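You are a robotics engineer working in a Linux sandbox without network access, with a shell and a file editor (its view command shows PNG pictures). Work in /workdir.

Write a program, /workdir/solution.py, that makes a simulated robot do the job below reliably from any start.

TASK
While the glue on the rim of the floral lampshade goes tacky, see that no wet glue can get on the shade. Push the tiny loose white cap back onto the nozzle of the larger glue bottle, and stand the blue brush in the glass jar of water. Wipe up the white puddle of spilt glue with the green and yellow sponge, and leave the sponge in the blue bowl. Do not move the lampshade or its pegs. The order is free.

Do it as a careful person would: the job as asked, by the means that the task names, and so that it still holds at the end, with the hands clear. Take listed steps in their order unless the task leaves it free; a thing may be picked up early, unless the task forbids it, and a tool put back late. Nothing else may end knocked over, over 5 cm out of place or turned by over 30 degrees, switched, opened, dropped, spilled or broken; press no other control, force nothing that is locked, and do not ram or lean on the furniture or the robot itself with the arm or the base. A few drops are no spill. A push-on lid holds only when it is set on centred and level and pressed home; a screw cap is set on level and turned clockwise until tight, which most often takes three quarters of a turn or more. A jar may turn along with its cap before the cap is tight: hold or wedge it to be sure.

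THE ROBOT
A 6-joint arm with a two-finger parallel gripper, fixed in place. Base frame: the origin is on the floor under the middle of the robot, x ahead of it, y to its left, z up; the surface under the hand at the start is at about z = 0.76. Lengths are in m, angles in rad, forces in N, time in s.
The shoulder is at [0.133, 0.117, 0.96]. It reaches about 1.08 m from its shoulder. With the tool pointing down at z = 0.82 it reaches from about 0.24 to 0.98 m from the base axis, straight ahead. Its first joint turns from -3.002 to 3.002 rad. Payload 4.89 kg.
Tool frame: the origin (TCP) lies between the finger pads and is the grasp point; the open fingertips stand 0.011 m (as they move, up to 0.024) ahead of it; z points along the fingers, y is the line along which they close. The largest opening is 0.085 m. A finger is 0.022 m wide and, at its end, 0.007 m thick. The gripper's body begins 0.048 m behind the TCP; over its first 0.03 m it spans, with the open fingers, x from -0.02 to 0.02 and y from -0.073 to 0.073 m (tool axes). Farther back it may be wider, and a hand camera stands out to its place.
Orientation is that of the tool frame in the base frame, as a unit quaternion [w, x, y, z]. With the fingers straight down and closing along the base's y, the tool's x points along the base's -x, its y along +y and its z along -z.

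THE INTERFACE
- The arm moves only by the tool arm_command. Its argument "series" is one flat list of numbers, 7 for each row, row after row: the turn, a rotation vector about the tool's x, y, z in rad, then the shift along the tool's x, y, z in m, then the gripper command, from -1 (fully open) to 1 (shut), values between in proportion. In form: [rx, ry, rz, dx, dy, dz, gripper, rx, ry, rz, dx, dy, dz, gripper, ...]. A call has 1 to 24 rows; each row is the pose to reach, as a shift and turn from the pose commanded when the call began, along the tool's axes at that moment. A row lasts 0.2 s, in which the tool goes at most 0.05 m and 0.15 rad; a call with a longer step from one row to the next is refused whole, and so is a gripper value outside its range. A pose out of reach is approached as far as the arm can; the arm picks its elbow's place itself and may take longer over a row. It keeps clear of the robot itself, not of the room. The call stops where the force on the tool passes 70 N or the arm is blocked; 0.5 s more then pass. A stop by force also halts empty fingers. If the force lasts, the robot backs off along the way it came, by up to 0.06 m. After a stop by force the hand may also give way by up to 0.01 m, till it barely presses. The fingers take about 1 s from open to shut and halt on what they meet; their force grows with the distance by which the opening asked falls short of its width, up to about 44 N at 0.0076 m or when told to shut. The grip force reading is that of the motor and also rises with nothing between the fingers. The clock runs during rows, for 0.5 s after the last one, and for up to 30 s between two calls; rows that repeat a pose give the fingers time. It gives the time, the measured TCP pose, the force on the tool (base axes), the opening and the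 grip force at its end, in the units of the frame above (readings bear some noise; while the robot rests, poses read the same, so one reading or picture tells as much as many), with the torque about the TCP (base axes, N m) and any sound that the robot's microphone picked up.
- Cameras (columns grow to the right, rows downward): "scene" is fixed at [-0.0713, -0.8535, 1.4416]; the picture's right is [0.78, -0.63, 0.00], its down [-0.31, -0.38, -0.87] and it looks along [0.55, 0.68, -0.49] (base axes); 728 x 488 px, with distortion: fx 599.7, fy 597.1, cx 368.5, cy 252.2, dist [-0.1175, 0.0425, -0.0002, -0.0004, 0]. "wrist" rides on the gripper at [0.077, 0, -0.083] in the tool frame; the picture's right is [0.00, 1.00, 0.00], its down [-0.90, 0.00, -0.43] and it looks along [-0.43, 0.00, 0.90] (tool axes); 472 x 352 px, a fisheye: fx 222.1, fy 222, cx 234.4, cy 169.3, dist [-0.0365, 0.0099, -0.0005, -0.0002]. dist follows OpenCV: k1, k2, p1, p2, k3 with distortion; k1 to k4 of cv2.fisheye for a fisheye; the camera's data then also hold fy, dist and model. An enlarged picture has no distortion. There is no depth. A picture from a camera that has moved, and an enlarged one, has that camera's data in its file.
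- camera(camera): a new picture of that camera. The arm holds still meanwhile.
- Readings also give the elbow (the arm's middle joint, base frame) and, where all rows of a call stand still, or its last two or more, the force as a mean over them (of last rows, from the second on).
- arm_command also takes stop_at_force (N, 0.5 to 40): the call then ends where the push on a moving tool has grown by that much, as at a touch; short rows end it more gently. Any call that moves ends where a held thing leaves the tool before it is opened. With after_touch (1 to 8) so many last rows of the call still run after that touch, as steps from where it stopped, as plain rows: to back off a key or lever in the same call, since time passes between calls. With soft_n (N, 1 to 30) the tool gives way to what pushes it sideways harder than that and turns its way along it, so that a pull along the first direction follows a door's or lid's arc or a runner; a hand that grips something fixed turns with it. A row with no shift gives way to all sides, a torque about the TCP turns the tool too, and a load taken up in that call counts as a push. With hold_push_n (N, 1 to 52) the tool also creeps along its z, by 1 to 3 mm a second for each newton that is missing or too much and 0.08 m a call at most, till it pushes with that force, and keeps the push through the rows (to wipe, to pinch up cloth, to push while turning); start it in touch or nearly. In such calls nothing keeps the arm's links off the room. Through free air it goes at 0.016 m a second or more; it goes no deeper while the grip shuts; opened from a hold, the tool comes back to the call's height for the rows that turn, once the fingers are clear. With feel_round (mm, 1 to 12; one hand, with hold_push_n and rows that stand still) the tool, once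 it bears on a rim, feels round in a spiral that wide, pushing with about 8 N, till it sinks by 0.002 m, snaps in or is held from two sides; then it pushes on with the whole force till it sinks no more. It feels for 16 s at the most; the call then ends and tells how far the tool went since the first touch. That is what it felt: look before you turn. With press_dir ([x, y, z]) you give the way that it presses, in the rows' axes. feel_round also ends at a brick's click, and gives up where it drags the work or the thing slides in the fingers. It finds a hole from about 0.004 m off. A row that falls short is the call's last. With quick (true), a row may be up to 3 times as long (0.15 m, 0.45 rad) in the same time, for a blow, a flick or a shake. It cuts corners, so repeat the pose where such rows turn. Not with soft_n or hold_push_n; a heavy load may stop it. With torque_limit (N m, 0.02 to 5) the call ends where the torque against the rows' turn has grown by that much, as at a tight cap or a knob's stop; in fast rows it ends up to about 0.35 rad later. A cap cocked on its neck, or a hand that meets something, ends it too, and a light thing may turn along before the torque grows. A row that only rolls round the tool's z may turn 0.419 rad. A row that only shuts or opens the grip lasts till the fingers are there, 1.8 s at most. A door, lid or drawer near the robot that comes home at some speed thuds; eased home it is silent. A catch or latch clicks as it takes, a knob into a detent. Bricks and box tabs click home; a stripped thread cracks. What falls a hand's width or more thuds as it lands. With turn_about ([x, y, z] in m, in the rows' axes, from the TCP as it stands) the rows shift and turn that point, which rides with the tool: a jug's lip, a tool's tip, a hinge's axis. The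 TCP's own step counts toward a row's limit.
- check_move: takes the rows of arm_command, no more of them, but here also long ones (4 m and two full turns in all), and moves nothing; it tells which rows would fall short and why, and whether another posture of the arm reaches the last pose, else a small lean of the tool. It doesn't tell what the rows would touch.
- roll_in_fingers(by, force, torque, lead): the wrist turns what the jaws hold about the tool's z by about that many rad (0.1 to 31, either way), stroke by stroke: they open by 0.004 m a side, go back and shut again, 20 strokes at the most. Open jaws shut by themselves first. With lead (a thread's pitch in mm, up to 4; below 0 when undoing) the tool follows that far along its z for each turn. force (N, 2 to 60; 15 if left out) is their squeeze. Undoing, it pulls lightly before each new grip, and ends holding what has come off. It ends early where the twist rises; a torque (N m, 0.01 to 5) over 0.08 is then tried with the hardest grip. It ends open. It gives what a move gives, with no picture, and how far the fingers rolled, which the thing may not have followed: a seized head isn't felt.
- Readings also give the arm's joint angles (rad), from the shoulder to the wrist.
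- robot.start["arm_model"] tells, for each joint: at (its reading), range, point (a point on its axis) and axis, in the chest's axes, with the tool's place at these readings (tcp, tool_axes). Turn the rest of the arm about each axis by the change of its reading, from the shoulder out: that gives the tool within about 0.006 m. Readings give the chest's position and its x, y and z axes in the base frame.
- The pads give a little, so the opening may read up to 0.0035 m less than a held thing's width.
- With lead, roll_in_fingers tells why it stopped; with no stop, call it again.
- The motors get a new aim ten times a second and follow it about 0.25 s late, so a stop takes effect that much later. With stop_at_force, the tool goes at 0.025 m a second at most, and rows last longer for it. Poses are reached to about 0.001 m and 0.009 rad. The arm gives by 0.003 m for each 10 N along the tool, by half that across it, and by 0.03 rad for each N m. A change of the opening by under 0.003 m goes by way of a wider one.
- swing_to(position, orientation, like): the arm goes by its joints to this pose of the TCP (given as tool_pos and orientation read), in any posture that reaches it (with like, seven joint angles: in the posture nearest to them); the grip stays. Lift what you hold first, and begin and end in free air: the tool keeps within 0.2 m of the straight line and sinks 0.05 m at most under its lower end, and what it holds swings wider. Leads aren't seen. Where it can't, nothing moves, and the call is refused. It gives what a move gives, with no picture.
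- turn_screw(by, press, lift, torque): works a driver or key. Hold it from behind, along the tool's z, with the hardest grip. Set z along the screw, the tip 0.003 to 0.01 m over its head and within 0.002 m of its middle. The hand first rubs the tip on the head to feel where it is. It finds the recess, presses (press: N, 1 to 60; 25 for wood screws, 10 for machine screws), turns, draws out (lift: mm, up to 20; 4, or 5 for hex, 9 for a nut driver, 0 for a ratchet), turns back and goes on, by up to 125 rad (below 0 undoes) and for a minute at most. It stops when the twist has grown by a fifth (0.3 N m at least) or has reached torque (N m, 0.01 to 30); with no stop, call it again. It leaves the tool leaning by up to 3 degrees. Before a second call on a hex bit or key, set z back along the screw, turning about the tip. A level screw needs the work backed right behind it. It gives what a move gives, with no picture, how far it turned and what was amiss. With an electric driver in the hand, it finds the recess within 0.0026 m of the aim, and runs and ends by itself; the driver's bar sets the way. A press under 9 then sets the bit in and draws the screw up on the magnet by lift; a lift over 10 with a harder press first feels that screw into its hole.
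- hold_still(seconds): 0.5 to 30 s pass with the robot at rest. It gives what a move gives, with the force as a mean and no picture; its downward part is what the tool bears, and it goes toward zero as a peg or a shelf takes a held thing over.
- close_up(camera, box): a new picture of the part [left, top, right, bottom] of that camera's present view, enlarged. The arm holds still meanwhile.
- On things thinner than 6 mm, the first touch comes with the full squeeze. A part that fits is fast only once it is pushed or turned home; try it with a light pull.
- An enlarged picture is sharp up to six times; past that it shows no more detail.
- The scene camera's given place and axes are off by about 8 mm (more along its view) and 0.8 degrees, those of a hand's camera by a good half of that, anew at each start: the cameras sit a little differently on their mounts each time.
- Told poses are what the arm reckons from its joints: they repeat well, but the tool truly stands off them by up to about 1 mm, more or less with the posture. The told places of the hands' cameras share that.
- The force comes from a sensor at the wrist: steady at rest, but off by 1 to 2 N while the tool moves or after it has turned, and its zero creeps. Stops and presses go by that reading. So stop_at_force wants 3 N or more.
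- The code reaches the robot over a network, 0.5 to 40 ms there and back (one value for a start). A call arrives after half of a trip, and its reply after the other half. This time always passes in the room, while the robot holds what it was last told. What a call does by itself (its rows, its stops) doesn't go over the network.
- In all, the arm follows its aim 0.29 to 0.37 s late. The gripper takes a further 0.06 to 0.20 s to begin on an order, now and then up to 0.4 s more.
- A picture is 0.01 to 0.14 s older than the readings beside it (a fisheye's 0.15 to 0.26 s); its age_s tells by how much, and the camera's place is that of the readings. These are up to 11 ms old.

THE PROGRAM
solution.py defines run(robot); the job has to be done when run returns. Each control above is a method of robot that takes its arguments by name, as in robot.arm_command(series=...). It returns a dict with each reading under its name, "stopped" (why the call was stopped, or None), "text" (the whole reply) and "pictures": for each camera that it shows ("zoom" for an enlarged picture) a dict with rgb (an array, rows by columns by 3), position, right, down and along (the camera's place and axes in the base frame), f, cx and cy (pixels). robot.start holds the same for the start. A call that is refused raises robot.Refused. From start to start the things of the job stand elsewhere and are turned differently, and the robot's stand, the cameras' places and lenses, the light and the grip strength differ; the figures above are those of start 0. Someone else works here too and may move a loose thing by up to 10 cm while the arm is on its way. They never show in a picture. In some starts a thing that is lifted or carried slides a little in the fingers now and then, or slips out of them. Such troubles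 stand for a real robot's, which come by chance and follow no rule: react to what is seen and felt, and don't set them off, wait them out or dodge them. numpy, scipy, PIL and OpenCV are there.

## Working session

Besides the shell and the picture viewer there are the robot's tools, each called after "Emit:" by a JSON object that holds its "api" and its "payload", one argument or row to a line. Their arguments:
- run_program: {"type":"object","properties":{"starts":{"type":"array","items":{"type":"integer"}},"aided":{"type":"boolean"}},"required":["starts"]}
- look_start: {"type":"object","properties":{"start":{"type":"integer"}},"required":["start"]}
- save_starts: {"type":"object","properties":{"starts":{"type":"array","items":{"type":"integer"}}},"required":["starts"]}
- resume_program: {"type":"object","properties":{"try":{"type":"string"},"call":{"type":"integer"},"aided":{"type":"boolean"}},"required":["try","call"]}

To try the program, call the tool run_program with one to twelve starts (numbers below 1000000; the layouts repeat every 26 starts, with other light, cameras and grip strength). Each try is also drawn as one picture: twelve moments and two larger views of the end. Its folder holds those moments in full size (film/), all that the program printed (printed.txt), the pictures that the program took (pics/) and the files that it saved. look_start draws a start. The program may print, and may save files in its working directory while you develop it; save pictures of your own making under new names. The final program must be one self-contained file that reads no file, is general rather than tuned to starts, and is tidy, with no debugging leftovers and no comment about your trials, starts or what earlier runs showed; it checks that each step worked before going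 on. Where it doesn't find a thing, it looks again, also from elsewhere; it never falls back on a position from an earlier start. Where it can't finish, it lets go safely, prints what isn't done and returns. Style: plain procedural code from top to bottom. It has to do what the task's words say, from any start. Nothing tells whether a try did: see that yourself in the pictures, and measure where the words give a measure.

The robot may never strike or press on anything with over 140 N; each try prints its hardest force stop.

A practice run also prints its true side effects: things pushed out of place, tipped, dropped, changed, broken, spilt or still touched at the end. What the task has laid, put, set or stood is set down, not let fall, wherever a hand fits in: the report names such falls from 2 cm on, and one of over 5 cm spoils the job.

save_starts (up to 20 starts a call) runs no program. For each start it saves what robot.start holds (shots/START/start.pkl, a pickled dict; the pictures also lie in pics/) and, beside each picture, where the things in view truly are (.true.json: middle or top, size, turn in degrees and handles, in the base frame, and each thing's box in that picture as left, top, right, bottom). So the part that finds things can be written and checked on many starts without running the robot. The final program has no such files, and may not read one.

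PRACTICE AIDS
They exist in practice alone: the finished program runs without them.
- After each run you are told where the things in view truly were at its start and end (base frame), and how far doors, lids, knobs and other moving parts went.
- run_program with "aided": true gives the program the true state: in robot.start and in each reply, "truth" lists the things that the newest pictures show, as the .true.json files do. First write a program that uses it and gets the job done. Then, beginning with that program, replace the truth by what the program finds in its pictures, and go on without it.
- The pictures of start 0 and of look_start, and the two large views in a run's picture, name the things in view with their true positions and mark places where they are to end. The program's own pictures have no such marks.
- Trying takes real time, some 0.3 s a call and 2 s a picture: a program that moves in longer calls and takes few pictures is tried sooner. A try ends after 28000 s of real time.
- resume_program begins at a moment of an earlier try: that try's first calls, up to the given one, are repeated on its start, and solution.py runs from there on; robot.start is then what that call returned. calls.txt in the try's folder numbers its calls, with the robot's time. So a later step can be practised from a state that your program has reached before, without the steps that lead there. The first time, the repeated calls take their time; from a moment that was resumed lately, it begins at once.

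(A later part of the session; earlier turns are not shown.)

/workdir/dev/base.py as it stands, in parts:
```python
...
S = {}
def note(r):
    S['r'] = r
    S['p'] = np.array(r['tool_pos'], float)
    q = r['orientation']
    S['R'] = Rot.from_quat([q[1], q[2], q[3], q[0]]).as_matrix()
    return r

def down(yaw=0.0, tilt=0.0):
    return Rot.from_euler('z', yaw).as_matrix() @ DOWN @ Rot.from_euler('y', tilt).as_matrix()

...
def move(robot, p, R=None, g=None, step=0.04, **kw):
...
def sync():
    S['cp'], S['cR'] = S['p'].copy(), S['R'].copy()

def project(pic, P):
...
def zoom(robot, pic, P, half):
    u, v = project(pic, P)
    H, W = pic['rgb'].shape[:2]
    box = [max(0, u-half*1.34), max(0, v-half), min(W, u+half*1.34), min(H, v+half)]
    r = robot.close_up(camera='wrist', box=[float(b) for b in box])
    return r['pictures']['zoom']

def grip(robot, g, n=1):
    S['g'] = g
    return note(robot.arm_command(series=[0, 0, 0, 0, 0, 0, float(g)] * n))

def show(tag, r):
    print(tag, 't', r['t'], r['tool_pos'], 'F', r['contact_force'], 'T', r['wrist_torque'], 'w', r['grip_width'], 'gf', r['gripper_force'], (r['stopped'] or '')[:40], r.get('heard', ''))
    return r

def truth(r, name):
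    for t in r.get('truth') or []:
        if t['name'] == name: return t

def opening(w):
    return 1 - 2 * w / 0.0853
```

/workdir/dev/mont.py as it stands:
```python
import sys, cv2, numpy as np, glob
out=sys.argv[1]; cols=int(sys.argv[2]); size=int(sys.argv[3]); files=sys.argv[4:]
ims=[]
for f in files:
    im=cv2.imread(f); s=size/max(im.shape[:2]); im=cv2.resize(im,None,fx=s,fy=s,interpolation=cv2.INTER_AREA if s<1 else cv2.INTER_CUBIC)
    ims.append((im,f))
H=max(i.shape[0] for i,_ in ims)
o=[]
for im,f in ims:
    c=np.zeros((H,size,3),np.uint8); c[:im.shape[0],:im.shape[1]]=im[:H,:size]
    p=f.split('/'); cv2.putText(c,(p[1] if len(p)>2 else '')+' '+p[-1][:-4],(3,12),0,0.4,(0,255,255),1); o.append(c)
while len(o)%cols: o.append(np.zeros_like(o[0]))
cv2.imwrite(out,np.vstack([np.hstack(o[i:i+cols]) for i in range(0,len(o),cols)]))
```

Emit:
{"api": "run_program", "payload": {
  "starts": [0]
}}

```text
start 0: the program ran to its end; ended at 104 s after 70 calls; force stops 0; side effects: sponge is still touched; picture: runs/007_start0/film.png
truly, at the start (base frame, m): glue nozzle middle [0.753, -0.213, 0.919], turned -1.0 degrees; glue brush middle [0.34, -0.164, 0.764], turned 158.0 degrees; brush jar middle [0.56, -0.27, 0.805], turned -90.0 degrees; sponge middle [0.57, -0.48, 0.776]; water bowl middle [0.372, -0.354, 0.783], turned -10.0 degrees; large glue bottle middle [0.753, -0.213, 0.834], turned -1.0 degrees; double-sided tape roll middle [0.65, -0.18, 0.766], turned -90.0 degrees; lining panel middle [0.635, 0.0, 0.76], turned -86.0 degrees; tucking tool middle [0.636, -0.382, 0.765], turned -65.0 degrees; light bulb middle [0.865, 0.1, 1.087], turned -90.0 degrees; shade ring middle [0.865, 0.1, 1.03], turned -90.0 degrees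; nozzle cap middle [0.7, -0.45, 0.774], turned -90.0 degrees
truly, at the end (base frame, m): glue nozzle middle [0.753, -0.213, 0.919], turned -1.0 degrees; glue brush middle [0.34, -0.164, 0.764], turned 158.0 degrees; brush jar middle [0.56, -0.27, 0.805], turned -90.0 degrees; sponge middle [0.683, -0.565, 0.864]; water bowl middle [0.372, -0.354, 0.783], turned -10.0 degrees; clothes peg middle [0.753, -0.629, 0.846], turned 19.0 degrees; clothes peg middle [0.757, -0.639, 0.91], turned 17.0 degrees; peg lever middle [0.758, -0.635, 0.847], turned to 7.3 degrees (shut 0.0, open 15.0); peg lever middle [0.762, -0.644, 0.907], turned to 7.3 degrees (shut 0.0, open 15.0); nozzle cap middle [0.7, -0.45, 0.774], turned -90.0 degrees; front fabric margin middle [0.802, -0.72, 0.86], its own corners [[0.784, -0.645, 0.797], [0.785, -0.649, 0.794], [0.768, -0.655, 0.793], [0.767, -0.651, 0.796]], 37% lying open; clothes peg middle [0.698, -0.721, 0.765], turned -31.0 degrees; peg lever middle [0.698, -0.729, 0.765], turned to -0.0 degrees (shut 0.0, open 15.0); business card middle [0.805, -0.446, 0.76], turned -77.0 degrees; floral lampshade middle [0.865, -0.698, 0.861], turned -70.0 degrees; tucking tool middle [0.636, -0.382, 0.765], turned -65.0 degrees
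truly, parts that move: peg lever turns from 0 (shut) to 15 (open) degrees: 7.3 at the start, 7.3 to 7.3 on the way, 7.3 at the end; peg lever turns from 0 (shut) to 15 (open) degrees: 7.3 at the start, 7.3 to 7.3 on the way, 7.3 at the end; kit box lid turns from 0 (shut) to 170 (open) degrees: 0 at the start, 0 to 0 on the way, 0 at the end; peg lever turns from 0 (shut) to 15 (open) degrees: -0 at the start, -0 to -0 on the way, -0 at the end; peg lever turns from 0 (shut) to 15 (open) degrees: -0 at the start, -0 to -0 on the way, -0 at the end; peg lever turns from 0 (shut) to 15 (open) degrees: -0 at the start, -0 to -0 on the way, -0 at the end
0 -0.949 [-0.3, 0.2, -0.3] [-0.04, -0.03, 0.01]
0.5 -1.45 [2.2, 0.4, 1.7] [-0.05, 0.31, -0.01]
1.0 -1.95 [4.5, 0.3, 3.7] [-0.03, 0.67, -0.01]
1.3 -2.248 [6.0, 0.1, 4.4] [0.01, 0.87, -0.02]
1.6 -2.548 [6.8, 0.7, 5.8] [-0.11, 0.99, -0.03]
1.9 -2.847 [7.6, 0.6, 6.1] [-0.06, 1.11, -0.03]
1.0 -1.95 [4.1, 0.4, 3.5] [-0.02, 0.64, 0.0]
0 -0.942 [-0.2, 0.2, -0.4] [-0.04, -0.02, 0.01]
-1 0.052 [-4.5, -0.5, -3.9] [0.06, -0.66, 0.03]
-2 1.054 [-8.3, -0.2, -6.8] [0.0, -1.21, 0.06]
-2.5 1.557 [-9.5, -0.3, -8.0] [0.0, -1.37, 0.07]
-3 2.051 [-10.1, -0.4, -8.4] [0.04, -1.47, 0.04]
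-3.3 2.349 [-9.9, -0.3, -8.1] [0.01, -1.45, 0.05]
-3.6 2.651 [-9.6, -0.3, -7.9] [0.01, -1.4, 0.06]
-2.5 1.55 [-9.4, -0.4, -7.7] [0.03, -1.37, 0.06]
pre t 30.1 [0.5698, -0.4799, 0.7919] F [-6.9, -0.1, -5.5] T [-0.02, -0.99, 0.04] w 0.0853 gf 0.1  
grip t 31.6 [0.5699, -0.4801, 0.7941] F [-7.0, -0.1, -1.9] T [0.02, -1.03, 0.02] w 0.0468 gf 7.0  
lift t 32.8 [0.5697, -0.48, 0.9] F [-7.0, -0.4, -6.4] T [0.02, -1.0, 0.04] w 0.0463 gf 5.0  
touch t 43.0 [0.6044, -0.596, 0.7951] F [-0.7, 0.4, 2.8] T [-0.01, -0.04, 0.0] w 0.0468 gf 6.4 stopped in row 8: the force on the tool  
hold t 47.5 [0.6045, -0.5961, 0.7952] F [-0.7, 0.3, 2.6] T [0.01, -0.04, -0.01] w 0.0468 gf 6.8  
touch t 54.4 [0.6033, -0.5962, 0.7954] F [-0.3, 0.2, 2.6] T [-0.02, -0.05, -0.01] w 0.0468 gf 6.3 stopped in row 8: the force on the tool  
hold t 58.9 [0.6033, -0.5963, 0.7955] F [-0.2, 0.4, 2.7] T [-0.05, -0.03, -0.02] w 0.0468 gf 6.3  
touch t 65.8 [0.6045, -0.5962, 0.7952] F [0.0, 0.1, 2.7] T [0.0, 0.04, 0.01] w 0.0468 gf 6.0 stopped in row 8: the force on the tool  
wipe t 68.4 [0.604, -0.6345, 0.7918] F [0.7, 3.9, 4.9] T [0.02, 0.08, -0.01] w 0.0468 gf 6.7  
wipe t 73.1 [0.6035, -0.5586, 0.7901] F [0.3, -4.4, 6.0] T [-0.1, 0.03, 0.0] w 0.0468 gf 6.8  
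touch t 79.8 [0.6045, -0.5946, 0.7953] F [-0.5, -0.1, 2.0] T [0.02, -0.03, -0.03] w 0.0468 gf 5.8 stopped in row 7: the force on the tool  
wipe t 82.7 [0.6047, -0.6352, 0.7917] F [0.3, 3.6, 5.3] T [0.08, 0.04, 0.0] w 0.0468 gf 6.1  
wipe t 87.4 [0.603, -0.5587, 0.7906] F [0.3, -4.4, 5.7] T [-0.01, 0.05, -0.02] w 0.0468 gf 7.0  
touch t 94.1 [0.6043, -0.5943, 0.7957] F [-0.6, 0.1, 2.2] T [0.02, -0.04, -0.02] w 0.0468 gf 6.2 stopped in row 7: the force on the tool  
wipe t 96.9 [0.6047, -0.6343, 0.7921] F [-0.1, 3.4, 4.8] T [0.05, -0.02, -0.01] w 0.0468 gf 6.3  
wipe t 101.6 [0.603, -0.5593, 0.7907] F [-0.5, -4.1, 5.4] T [-0.08, -0.06, -0.02] w 0.0468 gf 7.0
```

```bash
cd /workdir; python3 dev/mont.py dev/m.png 4 400 $(ls runs/007_start0/pics/*zoom.png) $(ls runs/007_start0/pics/*wrist.png | tail -2)
```

```text
(no output)
```

View /workdir/dev/m.png

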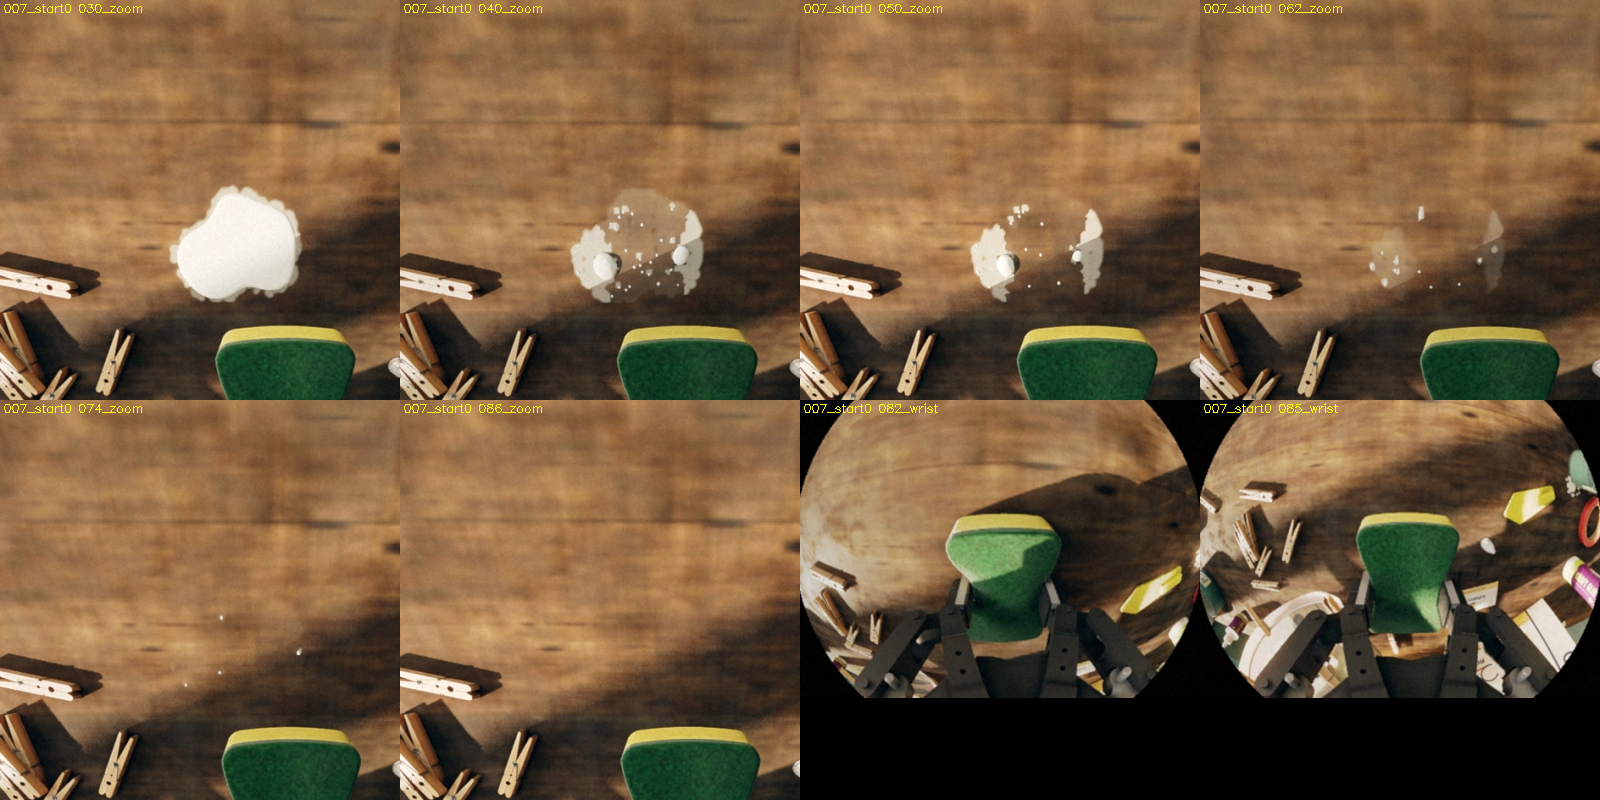

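```bash
cd /workdir; cat dev/base.py > solution.py; cat >> solution.py <<'E'

def frame(x, z):
    return np.column_stack([x, np.cross(z, x), z])

def szoom(robot, P, half):
    pic = robot.start['pictures']['scene']
    u, v = project(pic, P)
    robot.close_up(camera='scene', box=[float(max(0,u-half)), float(max(0,v-half)), float(min(728,u+half)), float(min(488,v+half))])

def run(robot):
    note(robot.start); S['g'] = -1; sync()
    Z = np.array([0, 0, 1.0])
    sc = robot.start['pictures']['scene']
    v = np.array([0.5, -0.3, 1.0]) - sc['position']; ya = np.arctan2(v[1], v[0])
    move(robot, [0.5, -0.3, 1.0], down(ya - np.pi), g=opening(0.015)); szoom(robot, S['p'] + [0, 0, 0.07], 90)
    move(robot, [0.5, -0.3, 1.0], down(ya - np.pi / 2)); szoom(robot, S['p'] + [0, 0, 0.07], 90)
    t = truth(robot.start, 'glue brush'); a = np.radians(t['yaw']); b = np.array([np.cos(a), np.sin(a), 0])
    al = np.radians(40); c, s = np.cos(al), np.sin(al)
    R = frame(c * b + s * Z, s * b - c * Z)
    G = np.array(t['centre']) - 0.035 * b; G[2] = 0.76
    tcp = G - R @ [-0.011, 0, 0.0235]
    move(robot, tcp + [0, 0, 0.2], down(a), g=opening(0.03))
    show('above', move(robot, tcp + [0, 0, 0.1], R))
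    robot.camera(camera='wrist')
    show('near', move(robot, tcp + [0, 0, 0.012], R))
    r = show('touch', move(robot, tcp + [0, 0, -0.006], R, step=0.002, stop_at_force=4)); print(tcp)
    show('back', move(robot, S['p'] + [0, 0, 0.001]))
    show('grip', grip(robot, 1))
    robot.camera(camera='wrist')
    show('lift', move(robot, tcp + [0, 0, 0.1]))
    r = robot.camera(camera='wrist'); print(truth(r, 'glue brush'))
    show('lift', move(robot, tcp + [0, 0, 0.22]))
    jar = np.array([0.56, -0.27, 0.76]); h = np.array([1, -0.3, 0]); h = h / np.linalg.norm(h)
    R2 = frame(-c * Z - s * h, -s * Z + c * h)
    tip = np.array([-0.011, 0, 0.0235]) + 0.004 * np.array([s, 0, -c]) + 0.1275 * np.array([c, 0, s])
    show('turn', move(robot, jar + [-0.12, 0.04, 0.13] - R2 @ tip, R2))
    r = robot.camera(camera='wrist'); print(truth(r, 'glue brush'))
    show('over', move(robot, jar + [0, 0, 0.12] - R2 @ tip, R2))
    r = robot.camera(camera='wrist'); print(truth(r, 'glue brush'))
    zoom(robot, r['pictures']['wrist'], jar + [0, 0, 0.11], 50)
    show('in', move(robot, jar + [0, 0, 0.015] - R2 @ tip, R2))
    for dz in (0.006, 0.003, 0, -0.003, -0.006):
        r = show('in %f' % dz, move(robot, jar + [0, 0, dz] - R2 @ tip, R2))
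    r = robot.camera(camera='wrist'); print(truth(r, 'glue brush'))
    show('open', grip(robot, opening(0.03)))
    show('away', move(robot, S['cp'] - 0.08 * R2[:, 2]))
    robot.hold_still(seconds=2)
    r = robot.camera(camera='wrist'); print(truth(r, 'glue brush'))
    zoom(robot, r['pictures']['wrist'], jar + [0, 0, 0.09], 90)
E
```

```text
(no output)
```

Emit:
{"api": "run_program", "payload": {
  "starts": [0],
  "aided": true
}}

```text
start 0: the program crashed; ended at 27 s after 21 calls; force stops 0; side effects: sponge was laid on the spill, not wiped over it; picture: runs/008_start0/film.png
truly, at the start (base frame, m): glue nozzle middle [0.753, -0.213, 0.919], turned -1.0 degrees; glue brush middle [0.34, -0.164, 0.764], turned 158.0 degrees; brush jar middle [0.56, -0.27, 0.805], turned -90.0 degrees; sponge middle [0.57, -0.48, 0.776]; water bowl middle [0.372, -0.354, 0.783], turned -10.0 degrees; large glue bottle middle [0.753, -0.213, 0.834], turned -1.0 degrees; double-sided tape roll middle [0.65, -0.18, 0.766], turned -90.0 degrees; lining panel middle [0.635, 0.0, 0.76], turned -86.0 degrees; tucking tool middle [0.636, -0.382, 0.765], turned -65.0 degrees; light bulb middle [0.865, 0.1, 1.087], turned -90.0 degrees; shade ring middle [0.865, 0.1, 1.03], turned -90.0 degrees; nozzle cap middle [0.7, -0.45, 0.774], turned -90.0 degrees
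truly, at the end (base frame, m): glue nozzle middle [0.753, -0.213, 0.919], turned -1.0 degrees; glue brush middle [0.34, -0.164, 0.764], turned 158.0 degrees; brush jar middle [0.56, -0.27, 0.805], turned -90.0 degrees; sponge middle [0.57, -0.48, 0.776]; water bowl middle [0.372, -0.354, 0.783], turned -10.0 degrees; double-sided tape roll middle [0.65, -0.18, 0.766], turned -90.0 degrees; lining panel middle [0.635, 0.0, 0.76], turned -86.0 degrees; tucking tool middle [0.636, -0.382, 0.765], turned -65.0 degrees; large glue bottle middle [0.753, -0.213, 0.834], turned -1.0 degrees
truly, parts that move: kit box lid turns from 0 (shut) to 170 (open) degrees: 0 at the start, 0 to 0 on the way, 0 at the end; peg lever turns from 0 (shut) to 15 (open) degrees: 7.3 at the start, 7.3 to 7.3 on the way, 7.3 at the end; peg lever turns from 0 (shut) to 15 (open) degrees: 7.3 at the start, 7.3 to 7.3 on the way, 7.3 at the end
above t 15.2 [0.3767, -0.1817, 0.9733] F [-9.3, -0.3, -7.6] T [-0.09, -1.28, 0.21] w 0.0304 gf 0.1  
near t 16.5 [0.3297, -0.151, 0.9048] F [-9.0, -0.8, -7.3] T [-0.01, -1.23, 0.17] w 0.0304 gf 0.1  
touch t 19.1 [0.3208, -0.1445, 0.8909] F [-0.2, -0.2, 0.1] T [0.02, -0.02, 0.01] w 0.0304 gf 0.0  
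[ 0.37864411 -0.17961324  0.78507271]
back t 20.6 [0.4083, -0.231, 0.9387] F [-0.3, 0.5, -0.5] T [-0.11, -0.04, 0.04] w 0.0304 gf 0.2  
grip t 21.9 [0.408, -0.2307, 0.9384] F [-0.3, 0.5, -0.3] T [-0.07, -0.04, 0.04] w 0.0 gf 32.8  
lift t 23.0 [0.3764, -0.1819, 0.9728] F [-0.4, 0.2, -0.3] T [-0.03, -0.06, 0.02] w 0.0 gf 33.4  
{'name': 'glue brush', 'centre': [0.34, -0.164, 0.764], 'size': [0.185, 0.014, 0.008], 'yaw': 158.0, 'tilt': 0, 'foot_top_z': [0.759, 0.769]}
lift t 24.1 [0.4008, -0.2006, 1.0114] F [-0.5, 0.1, -0.3] T [-0.04, -0.05, 0.02] w 0.0 gf 32.9  
turn t 25.2 [0.3994, -0.1985, 1.0154] F [-0.3, -0.1, -0.6] T [0.0, -0.05, -0.01] w 0.0 gf 32.4  
{'name': 'glue brush', 'centre': [0.34, -0.164, 0.764], 'size': [0.185, 0.014, 0.008], 'yaw': 158.0, 'tilt': 0, 'foot_top_z': [0.759, 0.769]}
over t 26.7 [0.3317, -0.1496, 0.9197] F [-0.2, -0.2, -0.2] T [0.01, -0.02, 0.02] w 0.0 gf 32.8  
{'name': 'glue brush', 'centre': [0.34, -0.164, 0.764], 'size': [0.185, 0.014, 0.008], 'yaw': 158.0, 'tilt': 0, 'foot_top_z': [0.759, 0.769]}
Traceback (most recent call last):
  File "solution.py", line 116, in run
    zoom(robot, r['pictures']['wrist'], jar + [0, 0, 0.11], 50)
    ~~~~^^^^^^^^^^^^^^^^^^^^^^^^^^^^^^^^^^^^^^^^^^^^^^^^^^^^^^^
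  File "solution.py", line 60, in zoom
    r = robot.close_up(camera='wrist', box=[float(b) for b in box])
Refused: -85.5188944269122 is not a number from 0 to 352
```

```bash
cd /workdir; python3 dev/mont.py dev/m.png 2 640 $(ls runs/008_start0/pics/*zoom.png); cat runs/008_start0/pics/*zoom.json; head -3 runs/008_start0/printed.txt
```

```text
{"position": [-0.0713, -0.8535, 1.4416], "right": [0.7783, -0.6278, 0.0], "down": [-0.3099, -0.3841, -0.8697], "along": [0.546, 0.6769, -0.4936], "f": 1589.8, "cx": 183.2, "cy": 364.7, "age_s": 0.078}{"position": [-0.0713, -0.8535, 1.4416], "right": [0.7783, -0.6278, 0.0], "down": [-0.3099, -0.3841, -0.8697], "along": [0.546, 0.6769, -0.4936], "f": 1589.1, "cx": 183.8, "cy": 365.7, "age_s": 0.105}above t 15.2 [0.3767, -0.1817, 0.9733] F [-9.3, -0.3, -7.6] T [-0.09, -1.28, 0.21] w 0.0304 gf 0.1  
near t 16.5 [0.3297, -0.151, 0.9048] F [-9.0, -0.8, -7.3] T [-0.01, -1.23, 0.17] w 0.0304 gf 0.1  
touch t 19.1 [0.3208, -0.1445, 0.8909] F [-0.2, -0.2, 0.1] T [0.02, -0.02, 0.01] w 0.0304 gf 0.0  
```

View /workdir/dev/m.png

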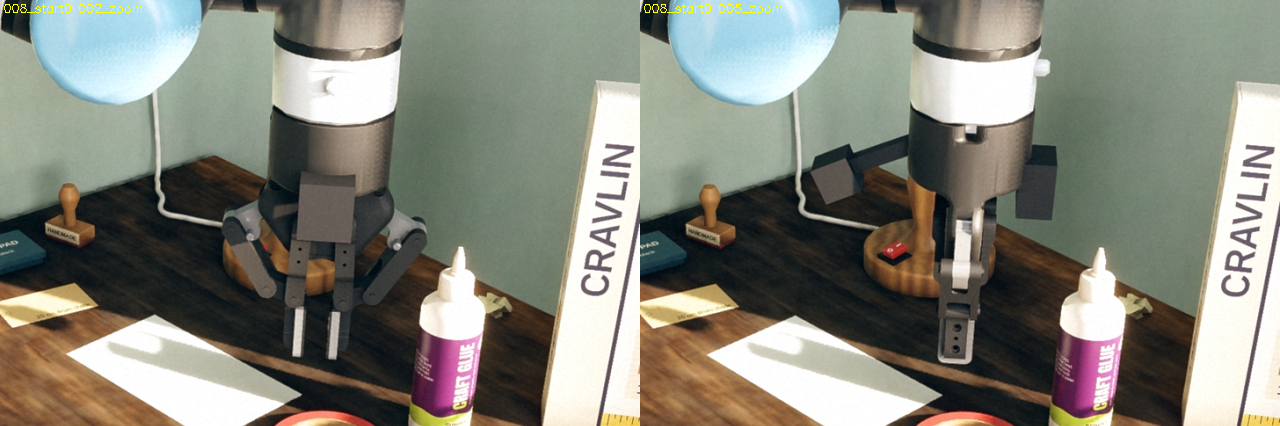

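```bash
cd /workdir; cat > dev/base.py <<'E'
import time
import numpy as np
import cv2
from scipy.spatial.transform import Rotation as Rot

Z = np.array([0.0, 0.0, 1.0])
S = {}

def frame(yaw, tilt=0.0):
    c, s, ct, st = np.cos(yaw), np.sin(yaw), np.cos(tilt), np.sin(tilt)
    return np.array([[-c * ct, -s, -c * st], [-s * ct, c, -s * st], [st, 0.0, -ct]])

def turn(axis, angle):
    x, y, z = axis
    K = np.array([[0, -z, y], [z, 0, -x], [-y, x, 0]])
    return np.eye(3) + np.sin(angle) * K + (1 - np.cos(angle)) * K @ K

def setup(robot):
    m = robot.start['arm_model']
    use = [i for i, a in enumerate(m['axis']) if any(a)]
    C, o = np.array(robot.start['chest axes']).T, np.array(robot.start['chest position'])
    S['arm'] = dict(use=use, at=np.array(m['at'])[use], range=np.array(m['range'])[use],
                    point=np.array(m['point'])[use] @ C.T + o, axis=np.array(m['axis'])[use] @ C.T,
                    tcp=C @ m['tcp'] + o, R=C @ np.array(m['tool_axes']).T)
    note(robot.start)
    S['g'] = -1.0
    S['yaw'] = 0.0
    sync()

def forward(q):
    a = S['arm']
    R, t, pts, axes = np.eye(3), np.zeros(3), [], []
    for p, ax, d in zip(a['point'], a['axis'], q - a['at']):
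        pts.append(R @ p + t); axes.append(R @ ax)
        Q = turn(ax, d)
        R, t = R @ Q, R @ (p - Q @ p) + t
    return R @ a['tcp'] + t, R @ a['R'], np.array(pts), np.array(axes)

def inverse(p, yaw, tilt):
    a = S['arm']
    R = frame(yaw, tilt)
    w = p - 0.242 * R[:, 2] - a['point'][0]
    r = np.hypot(w[0], w[1])
    if r < 0.2: return None
    q1 = np.arctan2(w[1], w[0]) - np.arcsin(0.134 / r)
    q = np.array([q1, 0.4, 1.5, 1.9, np.pi / 2, q1 - yaw])
    for _ in range(25):
        P, Q, pts, axes = forward(q)
        e = np.r_[p - P, Rot.from_matrix(R @ Q.T).as_rotvec()]
        if np.abs(e).max() < 1e-3: return q
        J = np.vstack([np.cross(axes, P - pts).T, axes.T])
        dq = np.linalg.solve(J.T @ J + 1e-5 * np.eye(6), J.T @ e)
        q = q + dq * min(1, 0.5 / np.abs(dq).max())
    return None

def note(r):
    S['r'] = r
    S['p'] = np.array(r['tool_pos'], float)
    q = r['orientation']
    S['R'] = Rot.from_quat([q[1], q[2], q[3], q[0]]).as_matrix()
    S['F'] = np.array(r.get('mean force', r['contact_force']), float)
    return r

def sync():
    R = S['R']
    S['cp'], S['cR'] = S['p'].copy(), R.copy()
    yaw = np.arctan2(-R[0, 1], R[1, 1])
    S['yaw'] += (yaw - S['yaw'] + np.pi) % (2 * np.pi) - np.pi
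    S['tilt'] = np.arctan2(R[2, 0], -R[2, 2])

def move(robot, p, yaw=None, tilt=None, g=None, step=0.04, **kw):
    yaw = S['yaw'] if yaw is None else yaw
    tilt = S['tilt'] if tilt is None else tilt
    if g is not None: S['g'] = g
    a, b = np.r_[S['cp'], S['yaw'], S['tilt']], np.r_[p, yaw, tilt]
    n = int(max(1, np.ceil(np.linalg.norm((b - a)[:3]) / step), np.ceil(np.linalg.norm((b - a)[3:]) / 0.135)))
    poses = [a + (b - a) * k / n for k in range(1, n + 1)]
    for i in range(0, n, 24):
        series = []
        for w in poses[i:i + 24]:
            series += list(Rot.from_matrix(S['cR'].T @ frame(w[3], w[4])).as_rotvec()) + list(S['cR'].T @ (w[:3] - S['cp'])) + [S['g']]
        r = note(robot.arm_command(series=[float(v) for v in series], **kw))
        S['cp'], S['cR'], S['yaw'], S['tilt'] = w[:3], frame(w[3], w[4]), w[3], w[4]
        if r['stopped'] or np.linalg.norm(S['p'] - S['cp']) > 0.02:
            if not r['stopped']: print('SHORT', r['text'])
            sync()
            break
    return r

def project(pic, P):
    d = np.asarray(P, float) - pic['position']
    x, y, z = d @ pic['right'], d @ pic['down'], d @ pic['along']
    k = pic.get('dist')
    if pic.get('model') == 'fisheye':
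        r = np.hypot(x, y) + 1e-12
        t = np.arctan2(r, z)
        td = t * (1 + k[0]*t**2 + k[1]*t**4 + k[2]*t**6 + k[3]*t**8)
        a, b = x / r * td, y / r * td
    else:
        a, b = x / z, y / z
        if k is not None:
            r2 = a*a + b*b
            s = 1 + k[0]*r2 + k[1]*r2*r2 + k[4]*r2**3
            a, b = a*s + 2*k[2]*a*b + k[3]*(r2+2*a*a), b*s + k[2]*(r2+2*b*b) + 2*k[3]*a*b
    return np.stack([pic['cx'] + pic['f']*a, pic['cy'] + pic.get('fy', pic['f'])*b], -1)

def zoom(robot, pic, P, half):
    u, v = project(pic, P)
    H, W = pic['rgb'].shape[:2]
    u, v = np.clip(u, half, W - half), np.clip(v, half, H - half)
    return robot.close_up(camera='wrist', box=[float(b) for b in (u-half, v-half, u+half, v+half)])['pictures']['zoom']

def grip(robot, g, n=1):
    S['g'] = g
    return note(robot.arm_command(series=[0, 0, 0, 0, 0, 0, float(g)] * n))

def show(tag, r):
    print(tag, 't', r['t'], r['tool_pos'], 'F', r['contact_force'], 'w', r['grip_width'], 'gf', r['gripper_force'], (r['stopped'] or '')[:40], r.get('heard', ''))
    return r

def truth(r, name):
    for t in r.get('truth') or []:
        if t['name'] == name: return t

def opening(w):
    return 1 - 2 * w / 0.0853
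E
cat dev/base.py > solution.py; cat >> solution.py <<'E'

def brief(t):
    return t and {k: t[k] for k in ('centre', 'yaw', 'tilt', 'foot_top_z')}

def run(robot):
    setup(robot)
    t = truth(robot.start, 'glue brush'); a = np.radians(t['yaw']); b = np.array([np.cos(a), np.sin(a), 0])
    al = np.radians(40); c, s = np.cos(al), np.sin(al)
    yaw = a - np.pi
    R = frame(yaw, al)
    G = np.array(t['centre']) - 0.035 * b; G[2] = 0.76
    tcp = G - R @ [-0.011, 0, 0.0235]
    move(robot, tcp + [0, 0, 0.2], yaw, 0, g=opening(0.03))
    r = show('above', move(robot, tcp + [0, 0, 0.1], yaw, al)); print(r['joint angles'], inverse(tcp + [0, 0, 0.1], yaw, al))
    robot.camera(camera='wrist')
    show('near', move(robot, tcp + [0, 0, 0.012]))
    r = show('touch', move(robot, tcp + [0, 0, -0.006], step=0.002, stop_at_force=4)); print(tcp)
    show('back', move(robot, S['p'] + [0, 0, 0.001]))
    show('grip', grip(robot, 1))
    robot.camera(camera='wrist')
    show('lift', move(robot, tcp + [0, 0, 0.1]))
    r = robot.camera(camera='wrist'); print(brief(truth(r, 'glue brush')))
    show('lift', move(robot, tcp + [0, 0, 0.22]))
    jar = np.array([0.56, -0.27, 0.76])
    y2, t2 = -0.3, al - np.pi / 2
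    R2 = frame(y2, t2)
    tip = np.array([-0.011, 0, 0.0235]) + 0.004 * np.array([s, 0, -c]) + 0.1275 * np.array([c, 0, s])
    r = show('turn', move(robot, jar + [-0.08, 0.03, 0.13] - R2 @ tip, y2, t2)); print(r['joint angles'], inverse(S['cp'], y2, t2))
    r = robot.camera(camera='wrist'); print(brief(truth(r, 'glue brush')))
    show('over', move(robot, jar + [0, 0, 0.12] - R2 @ tip))
    r = robot.camera(camera='wrist'); print(brief(truth(r, 'glue brush')))
    zoom(robot, r['pictures']['wrist'], jar + [0, 0, 0.11], 50)
    show('in', move(robot, jar + [0, 0, 0.02] - R2 @ tip))
    for dz in (0.012, 0.009, 0.006, 0.003, 0, -0.003):
        r = show('in %f' % dz, move(robot, jar + [0, 0, dz] - R2 @ tip))
    r = robot.camera(camera='wrist'); print(brief(truth(r, 'glue brush')))
    show('open', grip(robot, opening(0.03)))
    show('away', move(robot, S['cp'] - 0.08 * R2[:, 2]))
    robot.hold_still(seconds=2)
    r = robot.camera(camera='wrist'); print(brief(truth(r, 'glue brush')))
    zoom(robot, r['pictures']['wrist'], jar + [0, 0, 0.09], 90)
E
```

```text
(no output)
```

Emit:
{"api": "run_program", "payload": {
  "starts": [0],
  "aided": true
}}

```text
start 0: the program ran to its end; ended at 29 s after 29 calls; force stops 0; side effects: sponge was laid on the spill, not wiped over it; picture: runs/009_start0/film.png
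truly, at the start (base frame, m): glue nozzle middle [0.753, -0.213, 0.919], turned -1.0 degrees; glue brush middle [0.34, -0.164, 0.764], turned 158.0 degrees; brush jar middle [0.56, -0.27, 0.805], turned -90.0 degrees; sponge middle [0.57, -0.48, 0.776]; water bowl middle [0.372, -0.354, 0.783], turned -10.0 degrees; large glue bottle middle [0.753, -0.213, 0.834], turned -1.0 degrees; double-sided tape roll middle [0.65, -0.18, 0.766], turned -90.0 degrees; lining panel middle [0.635, 0.0, 0.76], turned -86.0 degrees; tucking tool middle [0.636, -0.382, 0.765], turned -65.0 degrees; light bulb middle [0.865, 0.1, 1.087], turned -90.0 degrees; shade ring middle [0.865, 0.1, 1.03], turned -90.0 degrees; nozzle cap middle [0.7, -0.45, 0.774], turned -90.0 degrees
truly, at the end (base frame, m): glue nozzle middle [0.753, -0.213, 0.919], turned -1.0 degrees; glue brush middle [0.537, -0.264, 0.853], turned -18.0 degrees; brush jar middle [0.56, -0.27, 0.805], turned -90.0 degrees; sponge middle [0.57, -0.48, 0.776]; water bowl middle [0.372, -0.354, 0.783], turned -10.0 degrees; double-sided tape roll middle [0.65, -0.18, 0.766], turned -90.0 degrees; tucking tool middle [0.636, -0.382, 0.765], turned -65.0 degrees; large glue bottle middle [0.753, -0.213, 0.834], turned -1.0 degrees; lining panel middle [0.635, 0.0, 0.76], turned -86.0 degrees; nozzle cap middle [0.7, -0.45, 0.774], turned -90.0 degrees; business card middle [0.805, -0.446, 0.76], turned -77.0 degrees
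truly, parts that move: kit box lid turns from 0 (shut) to 170 (open) degrees: 0 at the start, 0 to 0 on the way, 0 at the end; peg lever turns from 0 (shut) to 15 (open) degrees: 7.3 at the start, 7.3 to 7.3 on the way, 7.3 at the end
above t 3.8 [0.3786, -0.1796, 0.885] F [-1.6, 1.4, -1.7] w 0.03 gf 0.0  
[-0.733, 0.269, 0.0, 1.953, 1.553, 1.798, -0.274] [-0.73482429  0.2679227   1.95323857  1.55363755  1.79361755 -0.27366261]
near t 5.1 [0.3784, -0.1792, 0.7971] F [-1.0, 1.5, -1.5] w 0.03 gf 0.0  
touch t 7.6 [0.3783, -0.1791, 0.7846] F [0.2, -0.2, 0.4] w 0.03 gf 0.1 stopped in row 10: the force on the tool 
[ 0.37864411 -0.17961324  0.78507271]
back t 8.4 [0.3784, -0.1794, 0.7856] F [-0.3, 0.0, 0.0] w 0.03 gf 0.2  
grip t 9.9 [0.3784, -0.1794, 0.7856] F [-0.6, 0.0, -0.2] w 0.0076 gf 43.8  
lift t 11.2 [0.3791, -0.1799, 0.8851] F [-0.4, 0.1, -1.0] w 0.0076 gf 43.7  
{'centre': [0.341, -0.165, 0.864], 'yaw': 158.0, 'tilt': 0, 'foot_top_z': [0.859, 0.868]}
lift t 12.7 [0.3787, -0.1796, 1.005] F [-0.1, -0.3, -1.1] w 0.0076 gf 44.1  
turn t 15.8 [0.4596, -0.2344, 1.0241] F [-1.2, -3.2, 0.1] w 0.0076 gf 43.4  
[-1.168, -0.318, 0.0, 2.566, 2.908, 0.948, -0.644] [-1.16442865 -0.31745493  2.56334933  2.90425548  0.94835033 -0.64576541]
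{'centre': [0.481, -0.241, 0.983], 'yaw': 89.0, 'tilt': 90, 'foot_top_z': [0.89, 1.076]}
over t 17.1 [0.5398, -0.2643, 1.0143] F [-1.3, -3.3, 0.0] w 0.0076 gf 44.4  
{'centre': [0.561, -0.272, 0.973], 'yaw': 85.0, 'tilt': 90, 'foot_top_z': [0.881, 1.066]}
in t 18.4 [0.5391, -0.2644, 0.9142] F [-1.4, -3.6, 0.3] w 0.0076 gf 44.2  
in 0.012000 t 19.3 [0.5392, -0.2645, 0.9068] F [-1.2, -3.6, 0.6] w 0.0076 gf 43.8  
in 0.009000 t 20.1 [0.5391, -0.2643, 0.9036] F [-1.1, -3.8, 0.4] w 0.0076 gf 43.5  
in 0.006000 t 21.0 [0.539, -0.2643, 0.9005] F [-1.2, -3.5, 0.2] w 0.0076 gf 43.7  
in 0.003000 t 21.9 [0.5389, -0.2644, 0.8988] F [-1.2, -3.0, 3.3] w 0.0076 gf 43.9  
in 0.000000 t 22.7 [0.5393, -0.2648, 0.8985] F [-1.0, -3.3, 9.2] w 0.0076 gf 43.8  
in -0.003000 t 23.6 [0.5388, -0.2649, 0.898] F [-1.3, -3.0, 17.7] w 0.0076 gf 44.1  
{'centre': [0.56, -0.272, 0.857], 'yaw': 95.0, 'tilt': 90, 'foot_top_z': [0.765, 0.95]}
open t 25.7 [0.5385, -0.2648, 0.8982] F [-1.0, -3.5, 0.4] w 0.03 gf 0.1  
away t 26.8 [0.4811, -0.2458, 0.9427] F [-1.2, -3.8, -0.4] w 0.03 gf 0.0  
{'centre': [0.537, -0.264, 0.853], 'yaw': -18.0, 'tilt': 108, 'foot_top_z': [0.764, 0.942]}
```

```bash
cd /workdir; python3 dev/mont.py dev/m.png 5 400 $(ls runs/009_start0/pics/*.png | tail -n +3) $(ls runs/009_start0/film/* | tail -1)
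```

```text
(no output)
```

View /workdir/dev/m.png

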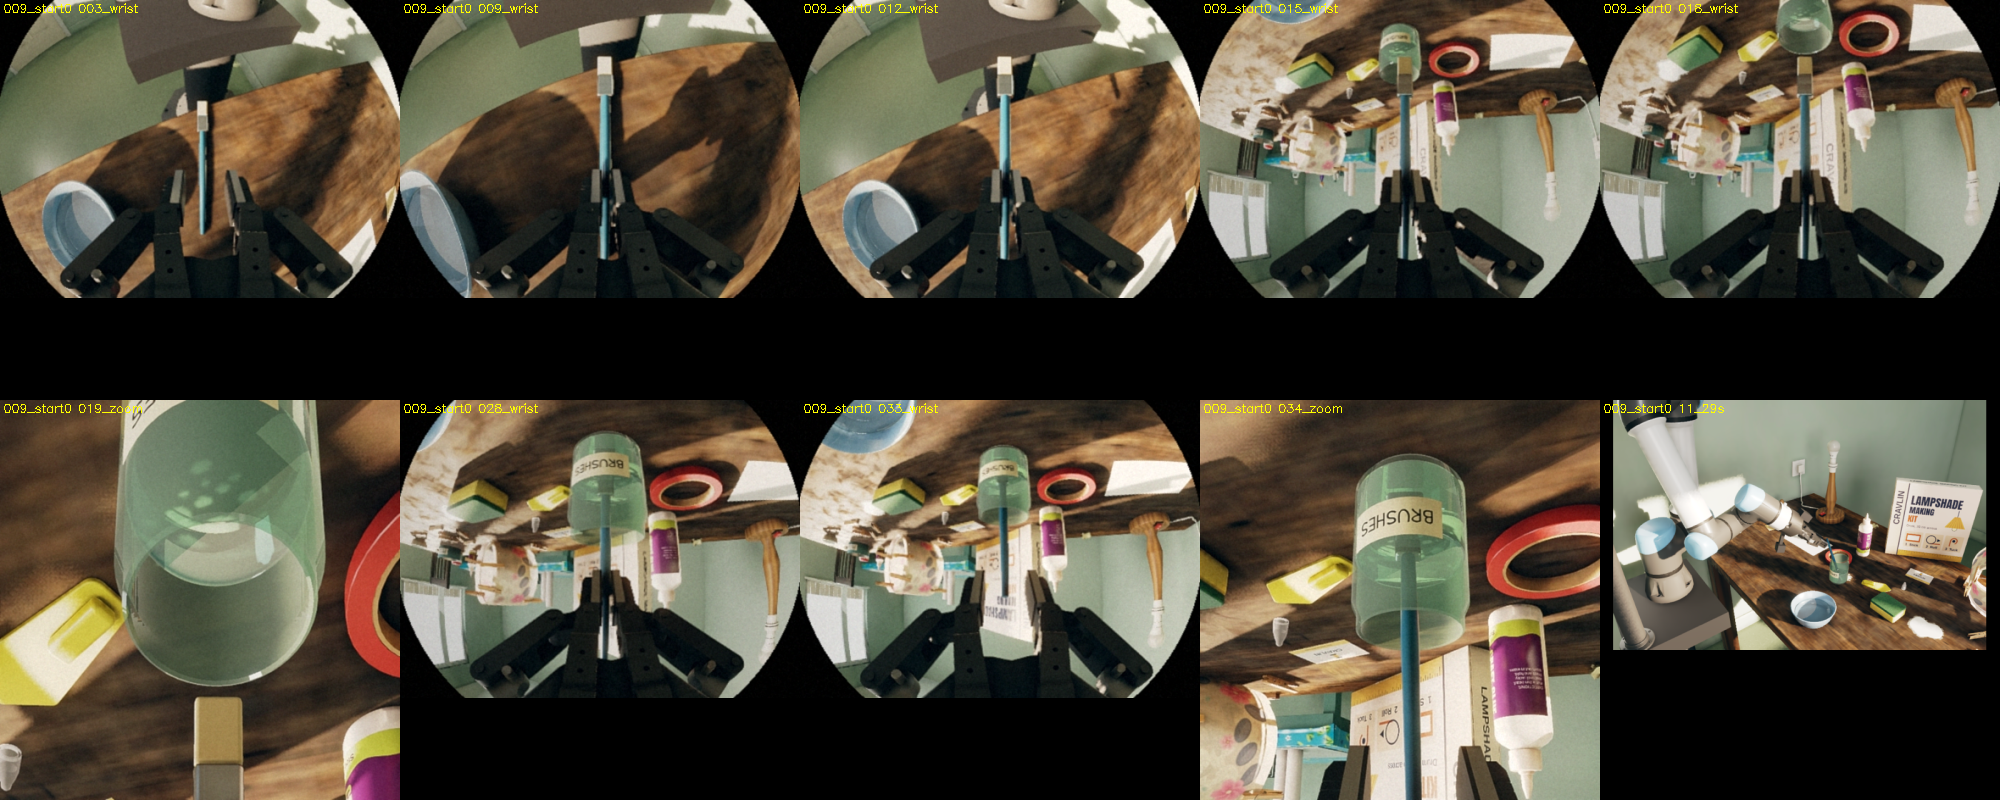

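```bash
cd /workdir; cat dev/base.py > solution.py; cat >> solution.py <<'E'

def brief(t):
    return t and {k: t[k] for k in ('centre', 'tilt')}

def run(robot):
    import os
    setup(robot)
    k = int(os.getcwd().split('start')[-1]) // 26
    off, tl = {1: (0.002, 0), 2: (0.0035, 0), 3: (0.005, 0), 4: (0, 8)}[k]
    tl = np.radians(tl)
    cap = np.array([0.7, -0.45, 0.76]); noz = np.array([0.753, -0.213, 0.941])
    move(robot, cap + [0, 0, 0.25], g=opening(0.04))
    move(robot, cap + [0, 0, 0.06])
    move(robot, cap + [0, 0, 0.028], step=0.01)
    grip(robot, 1)
    move(robot, cap + [0, 0, 0.25])
    foot = frame(0, tl) @ [0, 0, 0.028]
    move(robot, noz + [off, 0, 0.04] - foot, 0, tl)
    r = robot.camera(camera='wrist'); print(off, tl, brief(truth(r, 'nozzle cap')), brief(truth(r, 'glue nozzle')))
    move(robot, noz + [off, 0, 0.005] - foot)
    r = show('touch', move(robot, noz + [off, 0, -0.03] - foot, step=0.002, stop_at_force=6))
    r = robot.camera(camera='wrist'); print(brief(truth(r, 'nozzle cap')), brief(truth(r, 'glue nozzle')))
    for i in range(7):
        r = show('press', move(robot, S['cp'] + [0, 0, -0.002]))
        if r.get('heard') or S['F'][2] > 26: break
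    r = robot.camera(camera='wrist'); print(brief(truth(r, 'nozzle cap')), brief(truth(r, 'glue nozzle')))
    move(robot, S['cp'] + [0, 0, S['p'][2] - S['cp'][2]])
    grip(robot, opening(0.04))
    move(robot, noz + [0, 0, 0.06])
    r = robot.camera(camera='wrist'); print(brief(truth(r, 'nozzle cap')), brief(truth(r, 'glue nozzle')))
    zoom(robot, r['pictures']['wrist'], noz + [0, 0, -0.01], 29)
E
```

```text
(no output)
```

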